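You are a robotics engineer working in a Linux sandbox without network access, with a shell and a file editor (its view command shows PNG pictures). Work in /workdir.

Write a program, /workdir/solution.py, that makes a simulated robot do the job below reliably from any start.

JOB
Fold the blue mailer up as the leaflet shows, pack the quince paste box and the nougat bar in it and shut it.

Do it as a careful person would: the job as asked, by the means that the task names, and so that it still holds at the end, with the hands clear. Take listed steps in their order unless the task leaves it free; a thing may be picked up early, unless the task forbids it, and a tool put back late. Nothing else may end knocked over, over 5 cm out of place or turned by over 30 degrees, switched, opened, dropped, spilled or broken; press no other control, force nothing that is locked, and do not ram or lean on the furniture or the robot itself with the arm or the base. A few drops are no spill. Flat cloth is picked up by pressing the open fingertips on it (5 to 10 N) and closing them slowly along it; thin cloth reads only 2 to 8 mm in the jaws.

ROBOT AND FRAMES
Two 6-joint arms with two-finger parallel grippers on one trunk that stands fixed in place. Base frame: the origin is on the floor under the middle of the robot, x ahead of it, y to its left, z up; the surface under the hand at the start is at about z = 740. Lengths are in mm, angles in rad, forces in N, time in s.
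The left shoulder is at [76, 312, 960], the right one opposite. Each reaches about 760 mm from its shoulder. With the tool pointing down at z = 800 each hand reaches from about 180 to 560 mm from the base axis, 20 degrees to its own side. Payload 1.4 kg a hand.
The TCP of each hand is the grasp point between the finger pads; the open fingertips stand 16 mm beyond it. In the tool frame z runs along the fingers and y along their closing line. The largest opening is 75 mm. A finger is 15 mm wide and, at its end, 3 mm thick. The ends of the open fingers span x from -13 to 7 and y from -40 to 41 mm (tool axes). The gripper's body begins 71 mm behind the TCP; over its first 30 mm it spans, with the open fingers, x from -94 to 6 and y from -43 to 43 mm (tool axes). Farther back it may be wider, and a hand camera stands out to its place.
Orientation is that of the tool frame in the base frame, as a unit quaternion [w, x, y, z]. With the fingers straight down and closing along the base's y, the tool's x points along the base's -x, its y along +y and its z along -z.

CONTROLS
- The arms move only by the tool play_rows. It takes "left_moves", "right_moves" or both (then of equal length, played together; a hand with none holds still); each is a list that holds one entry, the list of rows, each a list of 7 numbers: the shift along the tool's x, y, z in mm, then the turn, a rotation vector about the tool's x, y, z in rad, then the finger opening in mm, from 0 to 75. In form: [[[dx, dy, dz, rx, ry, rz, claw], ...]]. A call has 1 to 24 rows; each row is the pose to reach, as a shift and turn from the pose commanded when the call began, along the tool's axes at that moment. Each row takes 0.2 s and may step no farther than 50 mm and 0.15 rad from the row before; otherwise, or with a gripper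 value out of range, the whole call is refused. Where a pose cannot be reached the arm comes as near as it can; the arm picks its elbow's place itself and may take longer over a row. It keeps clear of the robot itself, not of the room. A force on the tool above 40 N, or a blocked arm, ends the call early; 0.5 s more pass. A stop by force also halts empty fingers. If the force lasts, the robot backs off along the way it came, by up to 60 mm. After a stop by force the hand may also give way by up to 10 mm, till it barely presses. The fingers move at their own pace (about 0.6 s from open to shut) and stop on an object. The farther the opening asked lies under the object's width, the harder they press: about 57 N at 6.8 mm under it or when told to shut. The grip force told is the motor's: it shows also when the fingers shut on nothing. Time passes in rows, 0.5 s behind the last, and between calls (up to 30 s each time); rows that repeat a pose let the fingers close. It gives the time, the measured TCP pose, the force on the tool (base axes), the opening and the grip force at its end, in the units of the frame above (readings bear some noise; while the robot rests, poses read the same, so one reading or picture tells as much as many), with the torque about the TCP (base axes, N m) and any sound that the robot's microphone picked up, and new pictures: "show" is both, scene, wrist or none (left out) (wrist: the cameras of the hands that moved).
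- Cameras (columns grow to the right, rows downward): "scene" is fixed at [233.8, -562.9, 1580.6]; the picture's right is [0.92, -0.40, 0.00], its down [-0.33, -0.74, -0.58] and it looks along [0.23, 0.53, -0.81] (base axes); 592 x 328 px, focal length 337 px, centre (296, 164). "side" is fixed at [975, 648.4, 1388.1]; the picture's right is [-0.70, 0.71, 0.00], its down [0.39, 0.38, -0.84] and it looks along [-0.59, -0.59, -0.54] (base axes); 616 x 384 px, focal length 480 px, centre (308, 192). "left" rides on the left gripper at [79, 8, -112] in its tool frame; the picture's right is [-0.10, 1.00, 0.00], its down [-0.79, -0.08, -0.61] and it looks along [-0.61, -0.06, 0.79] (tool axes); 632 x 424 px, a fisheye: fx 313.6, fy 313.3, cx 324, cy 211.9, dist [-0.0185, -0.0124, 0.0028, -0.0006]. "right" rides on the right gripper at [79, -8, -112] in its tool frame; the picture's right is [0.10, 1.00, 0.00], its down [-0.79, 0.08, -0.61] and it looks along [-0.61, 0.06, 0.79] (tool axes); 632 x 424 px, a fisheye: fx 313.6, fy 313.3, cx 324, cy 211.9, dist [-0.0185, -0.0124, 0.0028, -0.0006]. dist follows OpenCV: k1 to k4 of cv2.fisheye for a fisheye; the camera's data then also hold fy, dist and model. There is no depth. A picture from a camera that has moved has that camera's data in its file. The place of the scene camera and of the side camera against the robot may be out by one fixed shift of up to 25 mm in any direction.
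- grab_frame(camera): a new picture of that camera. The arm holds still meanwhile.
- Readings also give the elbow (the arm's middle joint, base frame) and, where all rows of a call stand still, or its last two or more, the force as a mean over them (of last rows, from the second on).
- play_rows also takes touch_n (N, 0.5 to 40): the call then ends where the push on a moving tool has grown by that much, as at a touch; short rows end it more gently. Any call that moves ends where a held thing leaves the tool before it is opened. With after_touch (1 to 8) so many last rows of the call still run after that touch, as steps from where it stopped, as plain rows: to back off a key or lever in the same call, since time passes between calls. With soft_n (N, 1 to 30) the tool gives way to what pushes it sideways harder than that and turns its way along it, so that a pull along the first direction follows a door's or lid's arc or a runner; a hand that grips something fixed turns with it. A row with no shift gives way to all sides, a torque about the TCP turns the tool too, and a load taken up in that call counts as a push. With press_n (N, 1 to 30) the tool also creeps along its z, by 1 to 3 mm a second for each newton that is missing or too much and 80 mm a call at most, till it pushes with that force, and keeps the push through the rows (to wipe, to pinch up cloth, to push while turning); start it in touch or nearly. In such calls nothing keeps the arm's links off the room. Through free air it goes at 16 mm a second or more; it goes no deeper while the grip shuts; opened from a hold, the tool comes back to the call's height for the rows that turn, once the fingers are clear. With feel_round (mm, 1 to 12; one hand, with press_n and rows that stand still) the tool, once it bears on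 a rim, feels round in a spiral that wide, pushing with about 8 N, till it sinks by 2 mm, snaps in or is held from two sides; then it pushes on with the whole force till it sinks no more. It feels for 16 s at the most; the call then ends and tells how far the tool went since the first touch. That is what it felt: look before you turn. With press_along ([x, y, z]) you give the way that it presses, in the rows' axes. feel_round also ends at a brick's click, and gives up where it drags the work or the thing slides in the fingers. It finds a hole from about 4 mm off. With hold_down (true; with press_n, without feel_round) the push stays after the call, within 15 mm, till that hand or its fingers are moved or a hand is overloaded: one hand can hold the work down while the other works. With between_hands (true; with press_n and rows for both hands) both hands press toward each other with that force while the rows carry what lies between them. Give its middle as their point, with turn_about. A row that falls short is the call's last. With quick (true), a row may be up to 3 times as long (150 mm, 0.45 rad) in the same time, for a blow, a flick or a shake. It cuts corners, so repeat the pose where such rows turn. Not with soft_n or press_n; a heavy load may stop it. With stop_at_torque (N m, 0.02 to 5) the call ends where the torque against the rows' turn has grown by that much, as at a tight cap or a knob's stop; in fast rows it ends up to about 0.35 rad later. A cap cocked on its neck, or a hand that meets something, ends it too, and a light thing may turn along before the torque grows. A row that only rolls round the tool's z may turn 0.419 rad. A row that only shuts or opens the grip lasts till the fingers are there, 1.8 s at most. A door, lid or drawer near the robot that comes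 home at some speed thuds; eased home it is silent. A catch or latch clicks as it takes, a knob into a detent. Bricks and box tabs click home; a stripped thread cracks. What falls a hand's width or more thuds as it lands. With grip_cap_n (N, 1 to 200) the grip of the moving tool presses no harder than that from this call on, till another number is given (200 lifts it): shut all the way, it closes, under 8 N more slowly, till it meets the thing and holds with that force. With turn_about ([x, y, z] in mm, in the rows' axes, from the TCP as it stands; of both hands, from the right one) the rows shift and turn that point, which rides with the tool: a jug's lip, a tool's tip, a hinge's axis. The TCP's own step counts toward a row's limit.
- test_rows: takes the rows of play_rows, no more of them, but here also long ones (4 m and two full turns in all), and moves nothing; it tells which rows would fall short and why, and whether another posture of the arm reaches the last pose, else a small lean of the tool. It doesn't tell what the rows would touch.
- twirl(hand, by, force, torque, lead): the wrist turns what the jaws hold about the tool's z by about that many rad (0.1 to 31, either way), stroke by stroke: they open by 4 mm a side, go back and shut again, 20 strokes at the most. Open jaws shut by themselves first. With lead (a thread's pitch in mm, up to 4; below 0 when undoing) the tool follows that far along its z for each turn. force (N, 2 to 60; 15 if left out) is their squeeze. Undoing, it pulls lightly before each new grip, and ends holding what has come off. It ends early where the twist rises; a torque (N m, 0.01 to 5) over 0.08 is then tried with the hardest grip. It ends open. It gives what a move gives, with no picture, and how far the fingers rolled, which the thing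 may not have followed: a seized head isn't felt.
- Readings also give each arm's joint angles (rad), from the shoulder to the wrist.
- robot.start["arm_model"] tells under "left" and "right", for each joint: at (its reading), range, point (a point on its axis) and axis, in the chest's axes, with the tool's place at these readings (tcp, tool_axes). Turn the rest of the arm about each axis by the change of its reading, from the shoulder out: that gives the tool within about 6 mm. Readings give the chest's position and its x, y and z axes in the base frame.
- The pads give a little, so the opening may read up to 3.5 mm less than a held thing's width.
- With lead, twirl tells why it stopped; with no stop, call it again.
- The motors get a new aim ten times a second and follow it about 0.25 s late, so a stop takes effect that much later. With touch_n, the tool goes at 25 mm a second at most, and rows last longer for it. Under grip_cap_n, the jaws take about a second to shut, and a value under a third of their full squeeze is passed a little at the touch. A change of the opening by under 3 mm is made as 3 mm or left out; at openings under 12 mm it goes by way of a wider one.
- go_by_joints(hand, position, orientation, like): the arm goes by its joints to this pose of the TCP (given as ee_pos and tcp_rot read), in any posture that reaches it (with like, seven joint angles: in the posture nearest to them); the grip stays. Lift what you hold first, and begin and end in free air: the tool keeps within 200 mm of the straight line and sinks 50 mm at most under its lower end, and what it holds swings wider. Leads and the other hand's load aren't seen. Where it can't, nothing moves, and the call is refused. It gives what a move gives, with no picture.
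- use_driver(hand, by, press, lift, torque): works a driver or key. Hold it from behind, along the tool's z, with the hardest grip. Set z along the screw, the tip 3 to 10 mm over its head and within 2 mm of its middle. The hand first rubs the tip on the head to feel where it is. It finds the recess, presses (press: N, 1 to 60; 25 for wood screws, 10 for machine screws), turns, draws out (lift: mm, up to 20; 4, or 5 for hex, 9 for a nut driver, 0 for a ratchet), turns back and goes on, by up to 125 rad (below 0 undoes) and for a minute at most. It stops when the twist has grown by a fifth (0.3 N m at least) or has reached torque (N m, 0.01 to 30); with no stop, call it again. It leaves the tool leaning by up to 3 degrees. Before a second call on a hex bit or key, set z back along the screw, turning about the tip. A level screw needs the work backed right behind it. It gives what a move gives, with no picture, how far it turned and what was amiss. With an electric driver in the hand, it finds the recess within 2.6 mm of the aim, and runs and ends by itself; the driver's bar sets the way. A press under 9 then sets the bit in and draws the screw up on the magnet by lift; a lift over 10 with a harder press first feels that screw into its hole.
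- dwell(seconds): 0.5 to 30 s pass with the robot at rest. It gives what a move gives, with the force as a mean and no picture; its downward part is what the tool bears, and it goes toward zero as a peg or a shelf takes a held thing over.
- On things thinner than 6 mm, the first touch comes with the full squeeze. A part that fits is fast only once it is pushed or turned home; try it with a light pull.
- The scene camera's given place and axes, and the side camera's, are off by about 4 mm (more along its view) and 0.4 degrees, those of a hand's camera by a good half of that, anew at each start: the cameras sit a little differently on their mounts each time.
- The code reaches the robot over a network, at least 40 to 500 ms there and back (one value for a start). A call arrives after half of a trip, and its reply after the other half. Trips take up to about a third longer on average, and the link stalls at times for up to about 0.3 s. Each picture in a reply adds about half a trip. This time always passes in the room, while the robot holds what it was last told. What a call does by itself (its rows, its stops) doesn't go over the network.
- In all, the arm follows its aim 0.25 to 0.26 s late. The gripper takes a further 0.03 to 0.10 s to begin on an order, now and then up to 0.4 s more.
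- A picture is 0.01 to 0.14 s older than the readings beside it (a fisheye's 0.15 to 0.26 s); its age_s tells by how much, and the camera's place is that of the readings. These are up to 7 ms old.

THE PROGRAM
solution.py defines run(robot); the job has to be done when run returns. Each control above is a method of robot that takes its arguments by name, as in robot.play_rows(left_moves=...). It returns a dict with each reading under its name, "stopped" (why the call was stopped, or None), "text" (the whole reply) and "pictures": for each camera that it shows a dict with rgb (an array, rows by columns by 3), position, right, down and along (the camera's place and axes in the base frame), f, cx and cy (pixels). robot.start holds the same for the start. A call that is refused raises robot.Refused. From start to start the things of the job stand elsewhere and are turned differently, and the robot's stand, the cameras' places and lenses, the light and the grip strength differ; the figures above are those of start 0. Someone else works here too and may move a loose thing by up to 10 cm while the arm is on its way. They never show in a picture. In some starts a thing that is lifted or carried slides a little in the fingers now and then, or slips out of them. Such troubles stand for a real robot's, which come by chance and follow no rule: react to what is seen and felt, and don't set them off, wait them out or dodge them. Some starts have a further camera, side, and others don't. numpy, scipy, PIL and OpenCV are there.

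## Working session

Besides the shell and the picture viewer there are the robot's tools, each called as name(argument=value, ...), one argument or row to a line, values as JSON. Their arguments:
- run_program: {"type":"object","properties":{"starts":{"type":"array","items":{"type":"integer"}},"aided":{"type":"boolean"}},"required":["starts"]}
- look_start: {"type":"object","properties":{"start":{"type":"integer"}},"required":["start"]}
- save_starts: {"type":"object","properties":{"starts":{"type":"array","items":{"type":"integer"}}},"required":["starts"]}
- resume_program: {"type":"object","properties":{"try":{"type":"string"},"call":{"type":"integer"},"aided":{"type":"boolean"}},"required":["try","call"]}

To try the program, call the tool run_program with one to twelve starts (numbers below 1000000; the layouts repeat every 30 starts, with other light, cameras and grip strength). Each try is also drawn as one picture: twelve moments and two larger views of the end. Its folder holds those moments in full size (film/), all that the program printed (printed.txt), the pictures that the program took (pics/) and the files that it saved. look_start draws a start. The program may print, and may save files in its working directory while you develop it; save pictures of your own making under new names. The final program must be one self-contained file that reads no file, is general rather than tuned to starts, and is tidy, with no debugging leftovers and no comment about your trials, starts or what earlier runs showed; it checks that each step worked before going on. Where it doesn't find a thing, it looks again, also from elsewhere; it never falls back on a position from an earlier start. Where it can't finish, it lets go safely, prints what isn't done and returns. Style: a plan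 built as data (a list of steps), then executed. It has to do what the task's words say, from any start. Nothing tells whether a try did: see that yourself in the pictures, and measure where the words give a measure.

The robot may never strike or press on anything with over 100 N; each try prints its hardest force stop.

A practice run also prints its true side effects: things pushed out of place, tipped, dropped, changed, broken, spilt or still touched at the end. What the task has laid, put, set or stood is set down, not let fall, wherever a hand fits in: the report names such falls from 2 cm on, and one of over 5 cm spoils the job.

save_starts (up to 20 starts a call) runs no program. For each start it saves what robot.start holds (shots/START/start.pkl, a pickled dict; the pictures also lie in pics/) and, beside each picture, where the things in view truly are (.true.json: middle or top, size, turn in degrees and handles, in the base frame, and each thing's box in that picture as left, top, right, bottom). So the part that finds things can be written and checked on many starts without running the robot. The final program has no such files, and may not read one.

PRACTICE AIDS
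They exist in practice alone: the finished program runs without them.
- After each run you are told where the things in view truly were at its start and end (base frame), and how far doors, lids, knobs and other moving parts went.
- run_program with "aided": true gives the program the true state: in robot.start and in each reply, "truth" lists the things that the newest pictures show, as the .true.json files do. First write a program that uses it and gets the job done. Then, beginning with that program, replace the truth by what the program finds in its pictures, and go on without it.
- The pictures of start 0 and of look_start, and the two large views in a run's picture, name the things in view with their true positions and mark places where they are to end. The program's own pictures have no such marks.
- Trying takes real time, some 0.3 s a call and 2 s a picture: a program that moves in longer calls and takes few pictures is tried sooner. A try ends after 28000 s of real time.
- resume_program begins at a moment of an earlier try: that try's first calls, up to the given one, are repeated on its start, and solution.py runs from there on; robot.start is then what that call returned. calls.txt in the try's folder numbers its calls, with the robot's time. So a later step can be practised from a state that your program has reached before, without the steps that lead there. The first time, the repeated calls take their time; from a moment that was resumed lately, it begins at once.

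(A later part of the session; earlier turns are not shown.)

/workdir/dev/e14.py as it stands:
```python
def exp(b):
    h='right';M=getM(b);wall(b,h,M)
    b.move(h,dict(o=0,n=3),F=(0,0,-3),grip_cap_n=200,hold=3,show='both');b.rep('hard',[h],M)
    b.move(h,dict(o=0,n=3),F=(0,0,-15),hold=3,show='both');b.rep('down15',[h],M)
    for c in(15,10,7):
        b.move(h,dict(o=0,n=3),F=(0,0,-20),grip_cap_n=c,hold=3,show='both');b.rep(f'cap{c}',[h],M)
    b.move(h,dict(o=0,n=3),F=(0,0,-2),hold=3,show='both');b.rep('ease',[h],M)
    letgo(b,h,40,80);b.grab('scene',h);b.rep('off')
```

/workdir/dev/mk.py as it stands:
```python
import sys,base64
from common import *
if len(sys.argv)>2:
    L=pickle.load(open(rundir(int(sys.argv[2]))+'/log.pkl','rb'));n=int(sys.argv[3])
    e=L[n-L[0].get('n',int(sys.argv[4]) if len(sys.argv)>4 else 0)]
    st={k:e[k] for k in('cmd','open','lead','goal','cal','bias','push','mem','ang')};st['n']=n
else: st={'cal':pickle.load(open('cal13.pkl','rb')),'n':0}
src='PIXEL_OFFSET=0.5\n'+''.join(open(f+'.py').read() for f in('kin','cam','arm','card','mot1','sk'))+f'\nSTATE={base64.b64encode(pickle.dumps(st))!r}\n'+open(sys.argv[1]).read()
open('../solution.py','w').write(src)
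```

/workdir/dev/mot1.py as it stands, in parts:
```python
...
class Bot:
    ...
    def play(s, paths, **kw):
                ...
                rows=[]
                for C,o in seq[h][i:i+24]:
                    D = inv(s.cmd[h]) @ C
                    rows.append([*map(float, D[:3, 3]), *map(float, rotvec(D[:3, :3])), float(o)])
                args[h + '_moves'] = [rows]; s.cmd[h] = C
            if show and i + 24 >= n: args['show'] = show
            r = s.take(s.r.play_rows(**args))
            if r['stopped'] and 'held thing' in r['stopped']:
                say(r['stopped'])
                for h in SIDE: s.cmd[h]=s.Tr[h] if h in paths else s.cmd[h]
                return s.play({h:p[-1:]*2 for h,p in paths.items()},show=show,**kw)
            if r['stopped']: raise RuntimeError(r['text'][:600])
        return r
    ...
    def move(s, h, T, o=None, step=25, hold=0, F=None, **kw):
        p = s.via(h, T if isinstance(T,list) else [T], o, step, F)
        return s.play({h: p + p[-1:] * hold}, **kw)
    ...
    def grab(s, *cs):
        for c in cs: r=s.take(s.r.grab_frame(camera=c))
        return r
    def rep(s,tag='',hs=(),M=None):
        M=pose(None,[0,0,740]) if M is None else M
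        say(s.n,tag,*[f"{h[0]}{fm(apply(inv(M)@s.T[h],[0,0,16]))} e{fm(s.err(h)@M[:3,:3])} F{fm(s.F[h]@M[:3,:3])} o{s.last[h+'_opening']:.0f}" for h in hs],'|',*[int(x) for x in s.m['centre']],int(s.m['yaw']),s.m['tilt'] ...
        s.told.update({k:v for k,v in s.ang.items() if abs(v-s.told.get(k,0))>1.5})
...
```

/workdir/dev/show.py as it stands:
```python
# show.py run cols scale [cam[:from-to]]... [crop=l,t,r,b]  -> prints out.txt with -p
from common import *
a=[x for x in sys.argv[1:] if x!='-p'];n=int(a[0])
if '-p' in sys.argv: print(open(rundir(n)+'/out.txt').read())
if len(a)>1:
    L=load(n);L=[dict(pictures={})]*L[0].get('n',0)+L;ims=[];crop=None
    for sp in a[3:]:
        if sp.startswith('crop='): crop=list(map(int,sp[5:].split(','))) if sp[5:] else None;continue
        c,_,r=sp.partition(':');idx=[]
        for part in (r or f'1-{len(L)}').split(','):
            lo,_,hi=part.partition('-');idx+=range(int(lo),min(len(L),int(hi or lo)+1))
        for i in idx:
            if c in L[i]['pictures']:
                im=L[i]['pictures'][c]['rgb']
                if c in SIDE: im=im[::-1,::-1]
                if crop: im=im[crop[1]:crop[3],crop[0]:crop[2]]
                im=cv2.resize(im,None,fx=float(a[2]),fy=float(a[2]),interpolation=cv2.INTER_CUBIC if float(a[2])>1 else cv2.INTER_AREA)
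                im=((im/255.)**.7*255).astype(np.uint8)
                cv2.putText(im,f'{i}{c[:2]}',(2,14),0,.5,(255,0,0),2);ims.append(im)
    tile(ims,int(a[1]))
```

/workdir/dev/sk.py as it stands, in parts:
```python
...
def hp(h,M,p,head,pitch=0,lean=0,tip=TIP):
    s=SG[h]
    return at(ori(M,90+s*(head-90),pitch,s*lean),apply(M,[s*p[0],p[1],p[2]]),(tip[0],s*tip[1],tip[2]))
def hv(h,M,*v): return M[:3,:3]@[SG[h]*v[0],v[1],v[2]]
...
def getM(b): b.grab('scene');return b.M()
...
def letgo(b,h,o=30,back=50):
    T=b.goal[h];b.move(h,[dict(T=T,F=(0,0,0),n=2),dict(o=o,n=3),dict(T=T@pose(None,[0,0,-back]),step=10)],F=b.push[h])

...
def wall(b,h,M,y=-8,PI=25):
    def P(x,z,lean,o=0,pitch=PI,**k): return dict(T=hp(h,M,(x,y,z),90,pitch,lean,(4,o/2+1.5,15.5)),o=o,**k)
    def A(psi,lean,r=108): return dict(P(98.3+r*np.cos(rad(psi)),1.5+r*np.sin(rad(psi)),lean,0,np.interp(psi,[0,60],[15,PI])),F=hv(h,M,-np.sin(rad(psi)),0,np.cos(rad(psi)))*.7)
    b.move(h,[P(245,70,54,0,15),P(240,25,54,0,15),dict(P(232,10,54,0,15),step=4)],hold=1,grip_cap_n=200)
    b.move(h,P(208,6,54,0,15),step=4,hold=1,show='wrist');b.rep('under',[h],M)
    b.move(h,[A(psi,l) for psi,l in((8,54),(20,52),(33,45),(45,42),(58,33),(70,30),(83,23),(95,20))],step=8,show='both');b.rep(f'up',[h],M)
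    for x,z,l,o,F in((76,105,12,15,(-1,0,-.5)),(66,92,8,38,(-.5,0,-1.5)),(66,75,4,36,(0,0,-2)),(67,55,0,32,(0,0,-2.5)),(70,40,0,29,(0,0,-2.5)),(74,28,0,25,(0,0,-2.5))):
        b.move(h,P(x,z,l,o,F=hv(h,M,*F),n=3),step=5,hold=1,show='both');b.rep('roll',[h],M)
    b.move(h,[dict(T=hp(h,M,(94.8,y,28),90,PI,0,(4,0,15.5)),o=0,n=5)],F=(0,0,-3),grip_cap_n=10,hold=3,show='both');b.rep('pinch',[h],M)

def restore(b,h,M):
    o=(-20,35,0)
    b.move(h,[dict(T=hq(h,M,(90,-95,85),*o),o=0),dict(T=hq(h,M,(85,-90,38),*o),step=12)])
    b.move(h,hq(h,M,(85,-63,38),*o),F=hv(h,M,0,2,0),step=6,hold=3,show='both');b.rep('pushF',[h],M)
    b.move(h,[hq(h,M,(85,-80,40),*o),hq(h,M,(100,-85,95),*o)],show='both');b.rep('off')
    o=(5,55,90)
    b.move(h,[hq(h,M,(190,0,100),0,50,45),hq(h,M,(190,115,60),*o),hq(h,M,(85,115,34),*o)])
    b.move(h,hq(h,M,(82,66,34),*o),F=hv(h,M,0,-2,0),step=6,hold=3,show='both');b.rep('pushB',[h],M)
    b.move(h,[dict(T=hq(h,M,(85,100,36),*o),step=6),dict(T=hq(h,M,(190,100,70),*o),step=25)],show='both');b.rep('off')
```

```bash
cd /workdir/dev; python3 show.py -1 4 .6 right -p
```

```text
143 under r(211,-9,3) e(1,-5,-2) F(4,1,3) o0 | 413 12 741 -93 0 lfe-2 lI20 F83 rfe77 B80 rI19 L-2 rbe82 rW6
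145 up r(89,-6,111) e(-2,-2,1) F(2,-2,1) o0 | 413 12 741 -93 0 F78 rfe87 rO81 rI32 rT8 rbe87
146 roll r(78,-7,107) e(-7,-3,3) F(2,-1,0) o15 | 413 12 741 -93 0 rfe90 rO90 rbe90
147 roll r(78,-6,94) e(-9,-2,3) F(1,-2,2) o38 | 413 12 741 -93 0 rI48 rT13
148 roll r(79,-6,78) e(-7,-2,3) F(1,-1,3) o35 | 413 12 741 -93 0 rO87 rI74
149 roll r(76,-4,76) e(-9,0,19) F(1,-3,12) o32 | 413 12 741 -93 0 rO90
150 roll r(64,2,55) e(-22,6,14) F(-3,-1,7) o29 | 413 12 741 -93 0 rO88 rI92 rT54
151 roll r(62,5,41) e(-26,9,12) F(-3,-1,5) o24 | 413 12 741 -93 0 rI100 rT51
152 pinch r(72,3,35) e(-22,7,6) F(-4,2,1) o0 | 413 12 741 -93 0 rI104 rT48
153 hard r(73,3,35) e(-22,7,6) F(-4,2,0) o0 | 413 12 741 -93 0
154 down15 r(75,-4,28) e(-19,0,-1) F(-4,2,4) o0 | 413 12 741 -93 0 rI109
155 cap15 r(74,-8,24) e(-21,-4,-5) F(-6,2,9) o0 | 413 12 741 -93 0 F80 rI107
156 cap10 r(74,-8,24) e(-21,-4,-5) F(-6,3,8) o0 | 413 12 741 -93 0
157 cap7 r(74,-8,24) e(-21,-4,-5) F(-6,3,8) o0 | 413 12 741 -93 0 rT50
158 ease r(73,-7,28) e(-22,-3,-2) F(-4,1,-2) o0 | 413 12 741 -93 0
161 off | 415 7 741 -92 0 rfe78 rO50 rI64 rT27 rbe82
```

View /workdir/dev/m.png

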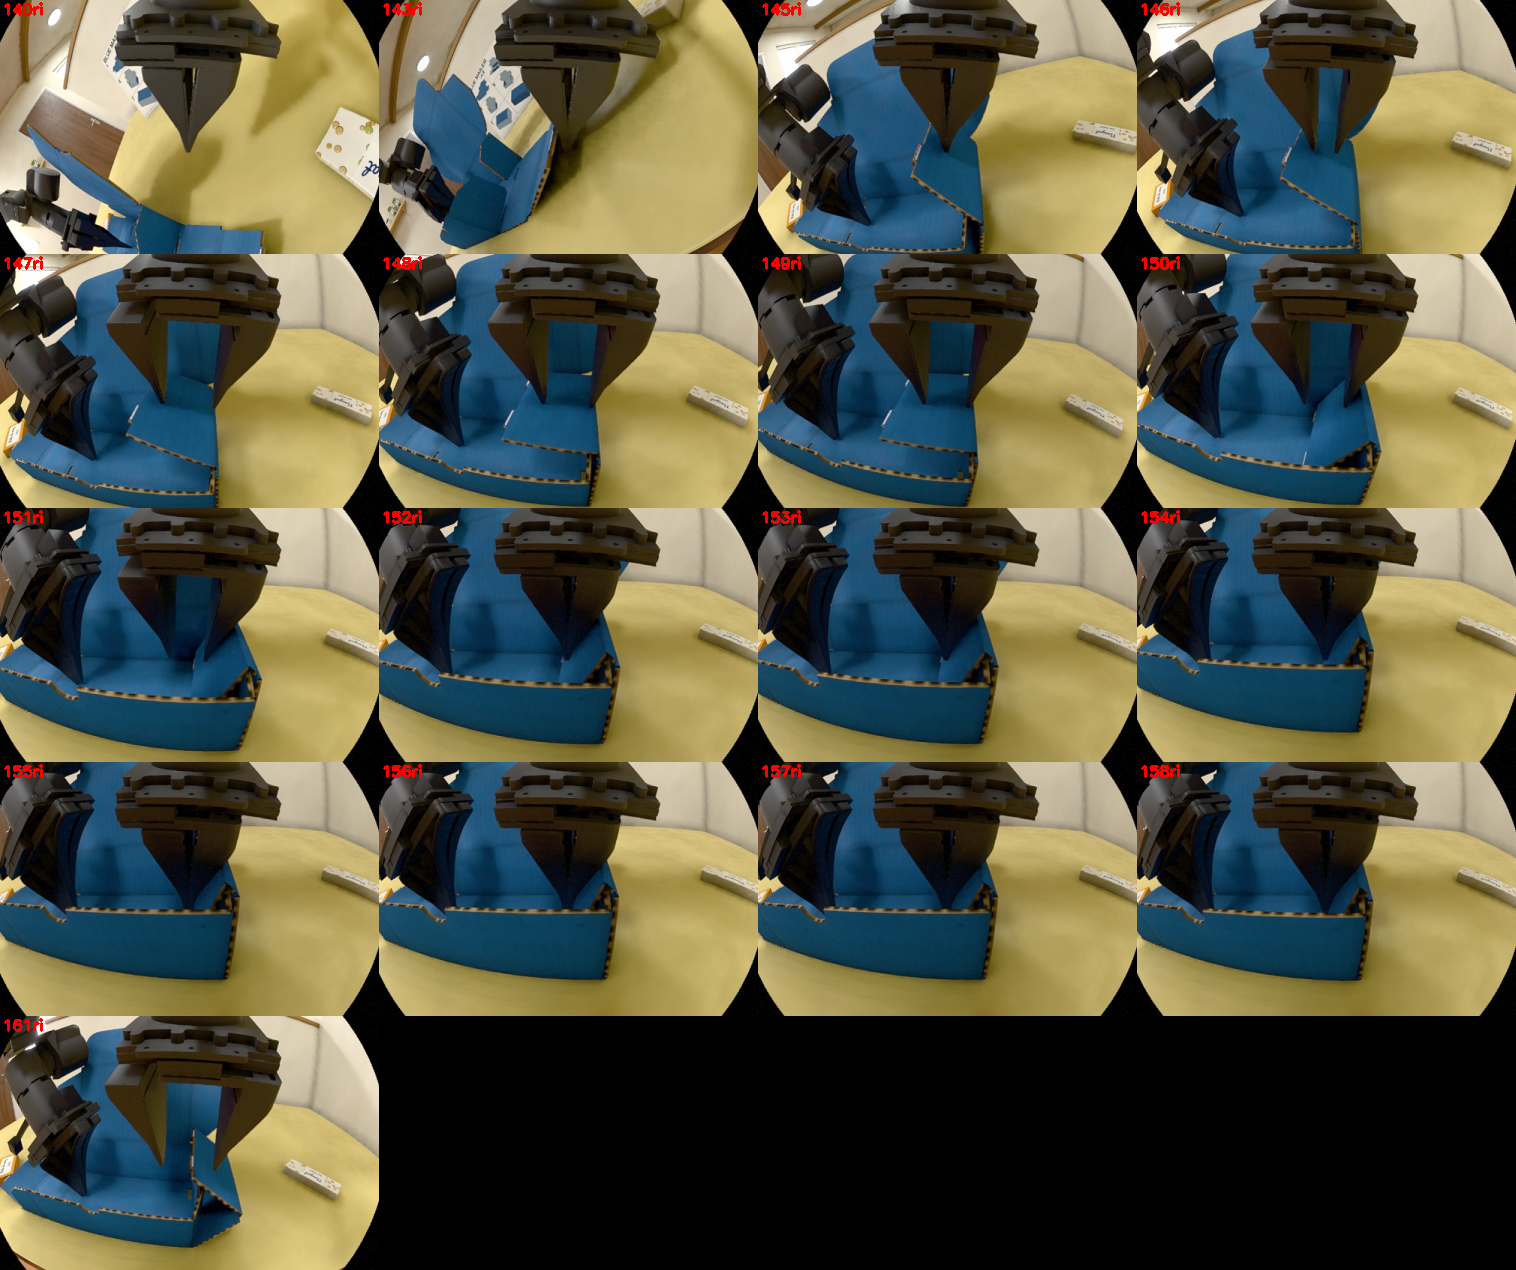

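```bash
cd /workdir/dev; sed -i 's/((76,105,12,15,(-1,0,-.5)),.*):$/((80,105,12,15,(-.5,0,-.5)),(68,92,8,55,(0,0,-1.5)),(66,72,4,55,(0,0,-2)),(64,50,0,50,(1,0,-2.5)),(68,38,0,36,(1,0,-2.5)),(74,28,0,26,(0,0,-2.5))):/' sk.py; python3 mk.py e14.py 32 140
```

```text
(no output)
```

resume_program(
  try="032_start13",
  call=140,
  aided=true,
)

```text
start 13: the program ran to its end; ended at 441 s after 22 calls; force stops 0; side effects: none; picture: runs/034_start13/film.png
truly, at the start (base frame, mm): blue mailer middle [440.0, -37.0, 741.0], turned -93.0 degrees; quince paste box middle [431.0, 290.0, 749.0], turned 40.0 degrees; blue mailer inside top [444.0, -37.0, 743.0], turned -93.0 degrees; nougat bar middle [467.0, -312.0, 748.0], turned 39.0 degrees; blue mailer left front ear middle [357.0, 89.0, 741.0], turned to -0.0 degrees (shut 90.0, open 0.0); blue mailer left wall top middle [449.0, 128.0, 741.0], turned to 0.0 degrees (shut 90.0, open 0.0); blue mailer left outer wall middle [447.0, 93.0, 741.0], turned to -0.0 degrees (shut 90.0, open 0.0); blue mailer left inner wall middle [451.0, 162.0, 741.0], turned to 0.0 degrees (shut 90.0, open 0.0); blue mailer front wall middle [350.0, -32.0, 741.0], turned to 0.0 degrees (shut 90.0, open 0.0); blue mailer left back ear middle [535.0, 79.0, 741.0], turned to 0.0 degrees (shut 90.0, open 0.0); blue mailer right front ear middle [344.0, -153.0, 741.0], turned to -0.0 degrees (shut 90.0, open 0.0); blue mailer back wall middle [530.0, -42.0, 741.0], turned to -0.0 degrees (shut 90.0, open 0.0); blue mailer right outer wall middle [433.0, -167.0, 741.0], turned to -0.0 degrees (shut 90.0, open 0.0); blue mailer left lid wing middle [626.0, 63.0, 741.0], turned to 0.0 degrees (shut 90.0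, open 0.0); blue mailer right inner wall middle [429.0, -236.0, 741.0], turned to 0.0 degrees (shut 90.0, open 0.0); blue mailer right wall top middle [431.0, -201.0, 741.0], turned to 0.0 degrees (shut 90.0, open 0.0)
truly, at the end (base frame, mm): blue mailer middle [409.0, 3.0, 741.0], turned -94.0 degrees; quince paste box middle [436.0, 299.0, 749.0], turned 42.0 degrees; blue mailer inside top [413.0, 3.0, 743.0], turned -94.0 degrees; nougat bar middle [467.0, -312.0, 748.0], turned 39.0 degrees; blue mailer left outer wall middle [418.0, 133.0, 742.0], turned to 0.6 degrees (shut 90.0, open 0.0); blue mailer right inner wall middle [402.0, -106.0, 809.0], turned to 72.9 degrees (shut 90.0, open 0.0); blue mailer left back ear middle [482.0, 120.0, 771.0], turned to -1.4 degrees (shut 90.0, open 0.0); blue mailer left front ear middle [354.0, 129.0, 771.0], turned to -1.7 degrees (shut 90.0, open 0.0); blue mailer right front ear middle [365.0, -93.0, 775.0], turned to 80.5 degrees (shut 90.0, open 0.0); blue mailer right wall top middle [400.0, -134.0, 794.0], turned to 33.9 degrees (shut 90.0, open 0.0); blue mailer left wall top middle [420.0, 168.0, 742.0], turned to 0.7 degrees (shut 90.0, open 0.0); blue mailer back wall middle [474.0, -1.0, 773.0], turned to 80.2 degrees (shut 90.0, open 0.0); blue mailer front wall middle [346.0, 8.0, 772.0], turned to 81.9 degrees (shut 90.0, open 0.0); blue mailer right outer wall middle [402.0, -114.0, 766.0], turned to 51.5 degrees (shut 90.0, open 0.0); blue mailer right back ear middle [441.0, -97.0, 776.0], turned to 82.4 degrees (shut 90.0, open 0.0); blue mailer right lid wing middle [481.0, -112.0, 861.0], turned to 5.7 degrees (shut 90.0, open 0.0)
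truly, parts that move: blue mailer left front ear turns from 90 (shut) to 0 (open) degrees: -0 at the start, -1.7 to -0 on the way, -1.7 at the end; blue mailer left wall top turns from 90 (shut) to 0 (open) degrees: 0 at the start, 0 to 0.7 on the way, 0.7 at the end; blue mailer left outer wall turns from 90 (shut) to 0 (open) degrees: -0 at the start, -0 to 0.6 on the way, 0.6 at the end; blue mailer left inner wall turns from 90 (shut) to 0 (open) degrees: 0 at the start, 0 to 20.3 on the way, 20.3 at the end; blue mailer front wall turns from 90 (shut) to 0 (open) degrees: 0 at the start, 0 to 82.8 on the way, 81.9 at the end; blue mailer left back ear turns from 90 (shut) to 0 (open) degrees: 0 at the start, -1.4 to 0 on the way, -1.4 at the end; blue mailer right front ear turns from 90 (shut) to 0 (open) degrees: -0 at the start, -0 to 90 on the way, 80.5 at the end; blue mailer back wall turns from 90 (shut) to 0 (open) degrees: -0 at the start, -0 to 81.9 on the way, 80.2 at the end
```

```bash
cd /workdir/dev; python3 show.py -1 4 .5 right:147-170 -p
```

```text
143 under r(211,-9,3) e(2,-5,-2) F(3,0,2) o0 | 413 12 741 -93 0 lfe-2 lI20 F83 rfe77 B80 rI19 L-2 rbe82 rW6
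145 up r(89,-6,111) e(-1,-2,1) F(2,-1,0) o0 | 413 12 741 -93 0 F78 rfe87 rO81 rI32 rT7 rbe87
146 roll r(87,-6,105) e(-2,-2,1) F(2,-1,1) o15 | 413 12 741 -93 0 rfe89 rO88 rbe89
147 roll r(93,-7,93) e(-3,-3,4) F(0,-1,3) o55 | 413 12 741 -93 0 rO90 rI44 rT12
148 roll r(91,-6,72) e(-4,-2,1) F(1,-2,2) o55 | 413 12 741 -93 0 rO88 rI80
149 roll r(91,-8,49) e(1,-4,-2) F(0,-2,2) o50 | 413 12 741 -93 0 rI119
150 roll r(84,-7,39) e(-4,-2,0) F(-1,-1,3) o36 | 413 12 741 -93 0 rO90 rI128
STOP 151 stopped in row 4 (right hand): the held thing left the tool; the commanded pose is now the
stopped in row 4 (right hand): the held thing left the tool; the commanded pose is now the measured one
152 roll r(88,-5,36) e(-1,-1,7) F(1,-2,8) o25 | 413 12 741 -93 0 rI124 rT28
153 pinch r(89,-4,35) e(-6,0,6) F(-2,0,4) o22 | 413 12 741 -93 0 F80 rT33
154 hard r(94,-4,34) e(-1,0,5) F(-1,-1,5) o12 | 413 12 741 -93 0 rT48
155 down15 r(96,-5,33) e(1,-1,4) F(-2,2,14) o8 | 413 12 742 -93 0 rT56
156 cap15 r(97,-6,32) e(2,-2,3) F(0,1,16) o9 | 413 12 741 -93 0 F81 rI121 rT58
157 cap10 r(97,-7,28) e(3,-3,-1) F(-1,0,15) o9 | 413 12 741 -93 0 B82 rT60
158 cap7 r(99,-11,18) e(4,-6,-11) F(-1,2,9) o9 | 412 10 742 -93 0
159 ease r(98,-9,19) e(3,-5,-11) F(-1,1,-2) o9 | 412 10 742 -94 0 rI119
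162 off | 409 3 741 -94 0 rfe80 rO52 rI73 rT34 rbe82
```

View /workdir/dev/m.png

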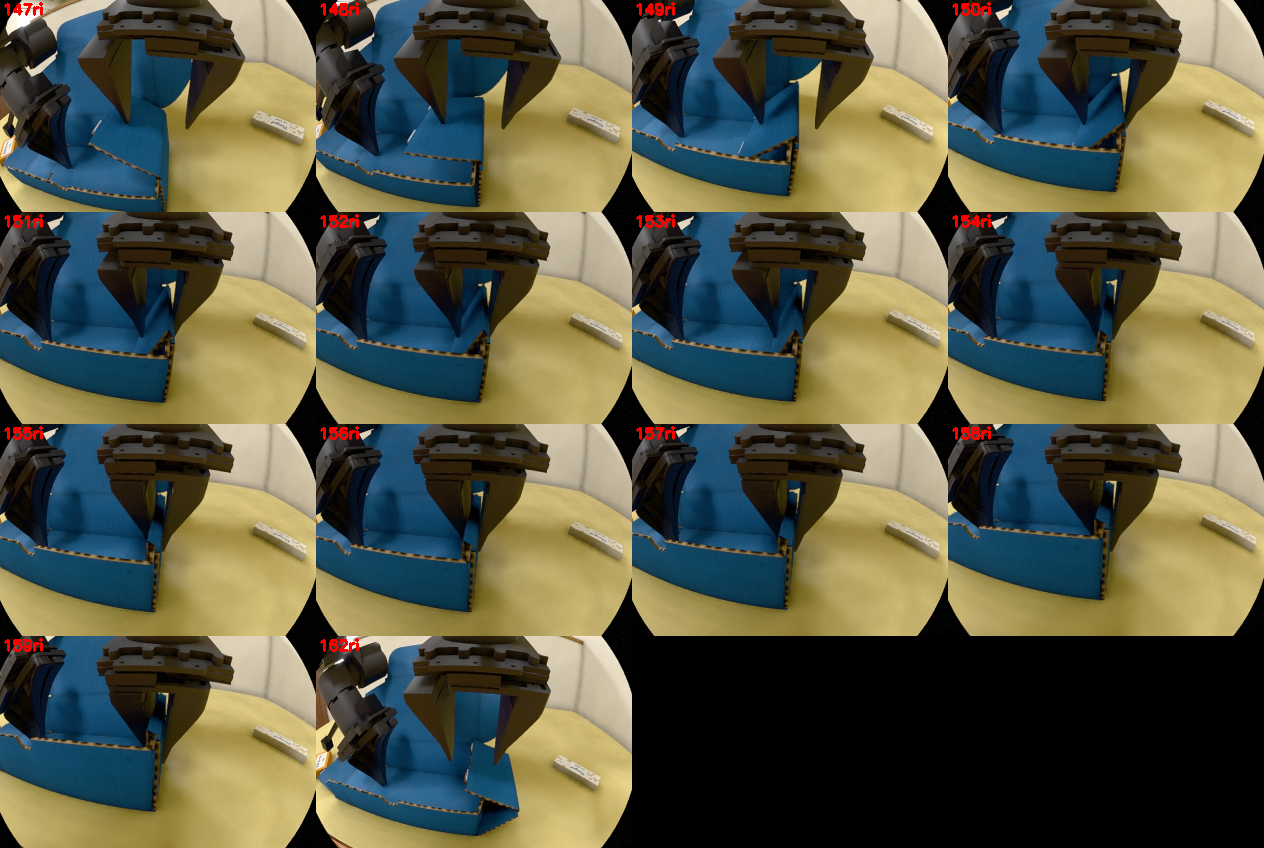

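```bash
cd /workdir/dev
python3 - <<'E'
s=open('sk.py').read()
a=s.index('    b.move(h,[A(psi,l) for psi');b=s.index('def restore')
s=s[:a]+'''    b.move(h,[A(*a) for a in((8,54,108),(20,54,104),(33,52,98),(45,50,92),(58,44,86),(70,38,83),(83,30,82),(92,25,82))],step=8,show='both');b.rep(f'up',[h],M)
    for x,z,l,o,F in((89,79,20,15,(-1,0,-2)),(84,73,14,28,(-.5,0,-4.5)),(83,66,8,24,(0,0,-5)),(84,59,4,16,(0,0,-5.5)),(85,52,0,13,(0,0,-5.5)),(85,42,0,13,(0,0,-5)),(85,28,0,13,(0,0,-4))):
        b.move(h,P(x,z,l,o,F=hv(h,M,*F),n=3),step=4,hold=1,show='both');b.rep('roll',[h],M)
    b.move(h,[dict(T=hp(h,M,(94.8,y,28),90,PI,0,(4,0,15.5)),o=0,n=5)],F=(0,0,-3),grip_cap_n=30,hold=3,show='both');b.rep('pinch',[h],M)

'''+s[b:]
open('sk.py','w').write(s)
E
sed -i "s/                say(r\['stopped'\])//" mot1.py
cat > e14.py <<'E'
def exp(b):
    h='right';M=getM(b);wall(b,h,M)
    letgo(b,h,40,80);b.grab('scene',h);b.rep('off')
E
python3 mk.py e14.py 32 140
```

```text
(no output)
```

resume_program(
  try="032_start13",
  call=140,
  aided=true,
)

```text
start 13: the program ran to its end; ended at 427 s after 15 calls; force stops 0; side effects: pk box is still touched; picture: runs/035_start13/film.png
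truly, at the start (base frame, mm): blue mailer middle [440.0, -37.0, 741.0], turned -93.0 degrees; quince paste box middle [431.0, 290.0, 749.0], turned 40.0 degrees; blue mailer inside top [444.0, -37.0, 743.0], turned -93.0 degrees; nougat bar middle [467.0, -312.0, 748.0], turned 39.0 degrees; blue mailer left front ear middle [357.0, 89.0, 741.0], turned to -0.0 degrees (shut 90.0, open 0.0); blue mailer left wall top middle [449.0, 128.0, 741.0], turned to 0.0 degrees (shut 90.0, open 0.0); blue mailer left outer wall middle [447.0, 93.0, 741.0], turned to -0.0 degrees (shut 90.0, open 0.0); blue mailer left inner wall middle [451.0, 162.0, 741.0], turned to 0.0 degrees (shut 90.0, open 0.0); blue mailer front wall middle [350.0, -32.0, 741.0], turned to 0.0 degrees (shut 90.0, open 0.0); blue mailer left back ear middle [535.0, 79.0, 741.0], turned to 0.0 degrees (shut 90.0, open 0.0); blue mailer right front ear middle [344.0, -153.0, 741.0], turned to -0.0 degrees (shut 90.0, open 0.0); blue mailer back wall middle [530.0, -42.0, 741.0], turned to -0.0 degrees (shut 90.0, open 0.0); blue mailer right outer wall middle [433.0, -167.0, 741.0], turned to -0.0 degrees (shut 90.0, open 0.0); blue mailer left lid wing middle [626.0, 63.0, 741.0], turned to 0.0 degrees (shut 90.0, open 0.0); blue mailer right inner wall middle [429.0, -236.0, 741.0], turned to 0.0 degrees (shut 90.0, open 0.0); blue mailer right wall top middle [431.0, -201.0, 741.0], turned to 0.0 degrees (shut 90.0, open 0.0)
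truly, at the end (base frame, mm): blue mailer middle [413.0, 12.0, 741.0], turned -93.0 degrees; quince paste box middle [436.0, 299.0, 749.0], turned 42.0 degrees; blue mailer inside top [417.0, 12.0, 743.0], turned -93.0 degrees; nougat bar middle [467.0, -312.0, 748.0], turned 39.0 degrees; blue mailer right inner wall middle [407.0, -104.0, 820.0], turned to 52.6 degrees (shut 90.0, open 0.0); blue mailer left outer wall middle [421.0, 142.0, 742.0], turned to 0.5 degrees (shut 90.0, open 0.0); blue mailer right front ear middle [368.0, -86.0, 776.0], turned to 78.0 degrees (shut 90.0, open 0.0); blue mailer left front ear middle [354.0, 137.0, 771.0], turned to -1.7 degrees (shut 90.0, open 0.0); blue mailer left back ear middle [486.0, 129.0, 771.0], turned to -1.4 degrees (shut 90.0, open 0.0); blue mailer right wall top middle [406.0, -125.0, 795.0], turned to 29.1 degrees (shut 90.0, open 0.0); blue mailer front wall middle [348.0, 16.0, 772.0], turned to 78.2 degrees (shut 90.0, open 0.0); blue mailer back wall middle [479.0, 8.0, 773.0], turned to 78.5 degrees (shut 90.0, open 0.0); blue mailer left wall top middle [423.0, 176.0, 742.0], turned to 0.7 degrees (shut 90.0, open 0.0); blue mailer right outer wall middle [407.0, -106.0, 767.0], turned to 52.2 degrees (shut 90.0, open 0.0); blue mailer right back ear middle [447.0, -89.0, 776.0], turned to 82.3 degrees (shut 90.0, open 0.0); blue mailer right lid wing middle [490.0, -103.0, 860.0], turned to 5.7 degrees (shut 90.0, open 0.0)
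truly, parts that move: blue mailer left front ear turns from 90 (shut) to 0 (open) degrees: -0 at the start, -1.7 to -0 on the way, -1.7 at the end; blue mailer left wall top turns from 90 (shut) to 0 (open) degrees: 0 at the start, 0 to 0.7 on the way, 0.7 at the end; blue mailer left outer wall turns from 90 (shut) to 0 (open) degrees: -0 at the start, -0 to 0.5 on the way, 0.5 at the end; blue mailer left inner wall turns from 90 (shut) to 0 (open) degrees: 0 at the start, 0 to 20.3 on the way, 20.3 at the end; blue mailer front wall turns from 90 (shut) to 0 (open) degrees: 0 at the start, 0 to 82.8 on the way, 78.2 at the end; blue mailer left back ear turns from 90 (shut) to 0 (open) degrees: 0 at the start, -1.4 to 0 on the way, -1.4 at the end; blue mailer right front ear turns from 90 (shut) to 0 (open) degrees: -0 at the start, -0 to 101.3 on the way, 78 at the end; blue mailer back wall turns from 90 (shut) to 0 (open) degrees: -0 at the start, -0 to 80.1 on the way, 78.5 at the end
```

```bash
cd /workdir/dev; python3 show.py -1 4 .9 crop=150,120,480,400 right:144-170 -p
```

```text
143 under r(211,-8,4) e(1,-4,-1) F(2,0,2) o0 | 413 12 741 -93 0 lfe-2 lI20 F83 rfe77 B80 rI19 L-2 rbe82 rW6
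144 up r(90,-3,90) e(-7,1,6) F(1,-2,2) o0 | 413 12 741 -93 0 F78 rfe90 rO90 rI28 rT6 rbe90
145 roll r(91,-3,84) e(-7,1,6) F(3,-1,4) o15 | 413 12 741 -93 0 rI40 rT12 rbe91
146 roll r(91,-3,75) e(-8,1,4) F(1,-1,4) o28 | 413 12 741 -93 0 rfe93 rI48 rT27 rbe93
147 roll r(88,-3,69) e(-9,1,4) F(0,-1,6) o24 | 413 12 741 -93 0 rfe91 rI53 rT43 rbe91
148 roll r(88,-3,68) e(-6,1,8) F(2,-2,10) o17 | 413 12 741 -93 0 rfe95 rO91 rI58 rT48 rbe96
149 roll r(88,-3,67) e(-5,1,13) F(2,-3,13) o15 | 413 12 741 -93 0 rfe98 rI61 rT55 rbe98
150 roll r(88,-3,66) e(-5,1,23) F(2,-4,21) o15 | 413 12 741 -93 0 rfe101 rbe102
151 roll r(89,-3,64) e(-4,1,35) F(4,-9,29) o15 | 413 12 741 -93 0
152 pinch r(92,-2,66) e(-3,2,37) F(3,-7,24) o9 | 413 12 741 -93 0 rfe94 B78 rI99 rT46 rbe94
155 off | 413 12 741 -93 0 rfe78 rO52 rI53 rT29 rbe82
```

View /workdir/dev/m.png

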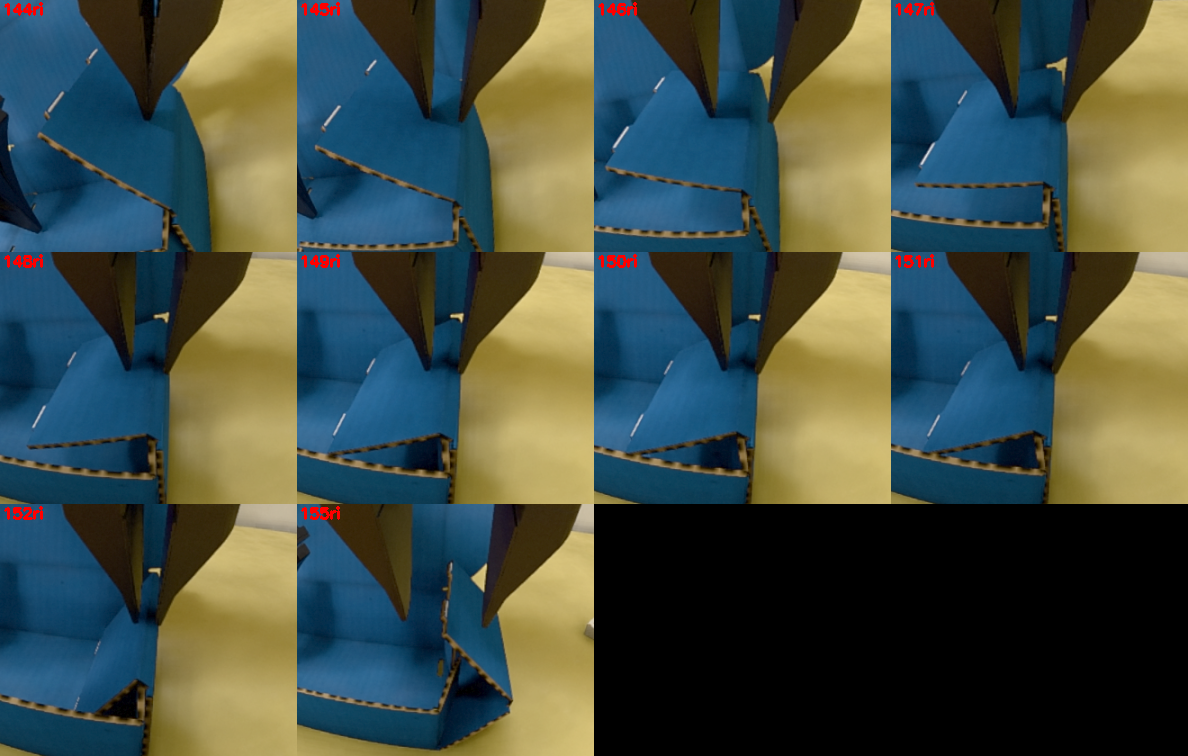

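```bash
cd /workdir/dev
for r in 024 027 028 030; do awk '/^def exp/,0' ../runs/${r}*/solution.py | cut -c1-260; done; cat ../runs/027*/out.txt; tail -8 ../runs/030*/out.txt
```

```text
def exp(b):
    h='left';M=getM(b)
    b.move(h,[onF(h,M,85,25),dict(o=0,n=4)])
    swingF(b,h,M,85,88,25)
    M=carry(b,h,M,410,40,-100);b.press(h,(0,0,-12));b.rep('hold',[h],M)
    foldB(b,getM(b),30)
def exp(b):
    h='left';letgo(b,h);M=getM(b)
    hold(b,h,M,(65,-13),pitch=35,lean=0,N=22,z=90)
    foldB(b,M,30)
    M=getM(b);gripF(b,h,M,b.ang['F'],25);swingF(b,h,M,b.ang['F'],90,25,N=2);M=carry(b,h,M,420,10,-91);letgo(b,h)
    M=getM(b);hold(b,h,M,(60,0),pitch=33,N=18,z=90)
    ears(b,'right',getM(b))
def exp(b):
    M=getM(b);earF(b,'right',M);wall(b,'right',getM(b))
def exp(b):
    h='left';M=getM(b)
    b.move(h,[dict(o=20,n=3),onF(h,M,80,25),dict(o=0,n=4)])
    for top,t in((146,0),(146,1),(146,1),(146,4),(152,1),(158,1)):
        swingF(b,h,M,90,top,25)
        for i in range(t): b.take(b.r.dwell(seconds=30))
        b.move(h,[onF(h,M,a,25) for a in np.linspace(top,100,9)],F=(0,0,-3))
        b.move(h,[dict(o=40,n=4),onF(h,M,90,25)],show='both');say('free',top,t*30,b.ang['F'],b.ang['lfe'])
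        M=b.M();b.move(h,[onF(h,M,90,25),dict(o=0,n=4)]);M=carry(b,h,M,420,-30,-55)
90 hold l(-62,-16,5) e(-1,0,-1) F(-1,0,16) o0 | 407 41 741 -100 0 lfe-2 lT4 lO2 lI25 F83 rfe-2 rI18 rW10
91 hold l(-62,-16,4) e(0,-1,-1) F(0,-1,22) o0 | 407 41 741 -100 0
[147.4 188.1  17.6] 14.112678441528487
94 in [132.7 186.8   9.5] r(124,188,22) e(3,-1,4) F(1,-3,1) o30 | 407 41 741 -100 0 rW14
95 slot r(107,185,29) e(5,-2,0) F(-1,2,-2) o8 | 407 41 741 -99 0 B5 L2 rW31
96 up r(113,13,119) e(8,-5,-5) F(3,1,2) o8 | 400 43 741 -104 0 B91 L10
97 pinch r(114,12,118) e(8,-9,-7) F(1,0,5) o2 | 401 44 741 -103 0 B96 rW18
100 left out r(114,12,117) e(9,-9,-8) F(4,-2,6) o2 | 403 45 742 -104 0
101 a115 r(113,-10,109) e(7,-7,-5) F(1,0,4) o2 | 403 45 741 -104 0 lI28 B111 L6 rW9
102 a130 r(107,-36,91) e(0,-8,-6) F(0,-1,5) o2 | 405 49 742 -104 0 B131 L3 rW0
103 a142 r(107,-48,78) e(0,-3,-1) F(-1,1,5) o2 | 405 49 743 -104 1 lI24 B138 L9 rbe-3 rW-5
105 back r(114,51,124) e(8,0,-7) F(1,-2,3) o2 | 445 54 755 -110 6 lT1 lI21 B94 rO2 rT2 L2 rbe-0 rW15
106 off | 438 51 741 -113 0 lO0 B81 rW5
109 gripF l(-37,-64,34) e(1,0,-2) F(0,0,1) o2 | 437 52 742 -113 0
110 swing 90 l(-36,-57,34) e(2,2,-3) F(0,-1,1) o2 | 441 50 742 -113 0 F89 B79
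111 carry l(-39,-62,35) e(0,-3,-2) F(1,2,0) o2 | 416 12 742 -92 0 F91 B77 rO0
115 hold l(-57,-3,5) e(-2,0,-1) F(0,0,12) o0 | 416 12 741 -92 0 F83
116 hold l(-58,-3,4) e(-2,-1,-1) F(-1,0,18) o0 | 416 12 741 -92 0
118 behind r(136,102,34) e(0,-6,0) F(0,0,1) o0 | 416 12 741 -92 0
119 be r(137,76,37) e(2,-2,3) F(0,2,0) o0 | 416 12 741 -92 0 B81 L-1 rbe20
120 be r(130,49,42) e(-3,1,8) F(0,2,0) o0 | 416 12 741 -92 0 rbe50
121 be r(116,32,44) e(-3,4,10) F(1,2,0) o0 | 416 12 741 -92 0 rbe73
122 be r(92,21,37) e(-2,-1,3) F(1,-2,1) o0 | 416 12 741 -92 0 B76 rbe102
123 be r(61,39,39) e(-5,0,5) F(2,-1,1) o0 | 416 12 741 -92 0 B68 rbe142
125 off | 416 12 741 -92 0 rbe82
126 behind r(146,-92,30) e(3,-6,-4) F(0,-1,0) o0 | 416 12 741 -92 0
127 fe r(141,-48,33) e(-1,-3,-1) F(0,-3,0) o0 | 416 12 741 -92 0 F97 rfe12
128 fe r(134,-45,29) e(7,-23,-5) F(3,-5,1) o0 | 416 12 742 -91 0 F103 rfe15 rO-2
129 fe r(107,-48,26) e(13,-29,-8) F(5,-5,1) o0 | 418 13 742 -90 0 F106 rfe14
130 fe r(75,-55,29) e(8,-19,-5) F(1,0,0) o0 | 419 13 742 -90 0
132 off | 422 12 741 -88 0 F83 rfe3 rO0
free 146 120 86.0 -6.5
103 carry l(-42,-58,34) e(-3,1,-2) F(-2,-1,0) o2 | 420 -31 743 -55 1 lfe-6 F89 rfe-6
104 swing 152 l(-33,-23,24) e(6,5,6) F(1,-1,8) o2 | 433 -31 745 -54 4 lfe-16 F145 rfe-16 B4
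free 152 30 89.1 -15.2
109 carry l(-42,-59,33) e(-3,0,-3) F(-1,0,-1) o2 | 420 -28 742 -55 0 F90 B0
110 swing 158 l(-31,-20,27) e(7,6,13) F(2,-1,9) o2 | 433 -32 749 -54 7 lfe-25 F148 rfe-25 B7
free 158 30 93.4 -31.4
115 carry l(-41,-62,33) e(-2,-3,-3) F(1,0,0) o2 | 418 -32 742 -55 0 lfe-31 F90 rfe-31 B0
```

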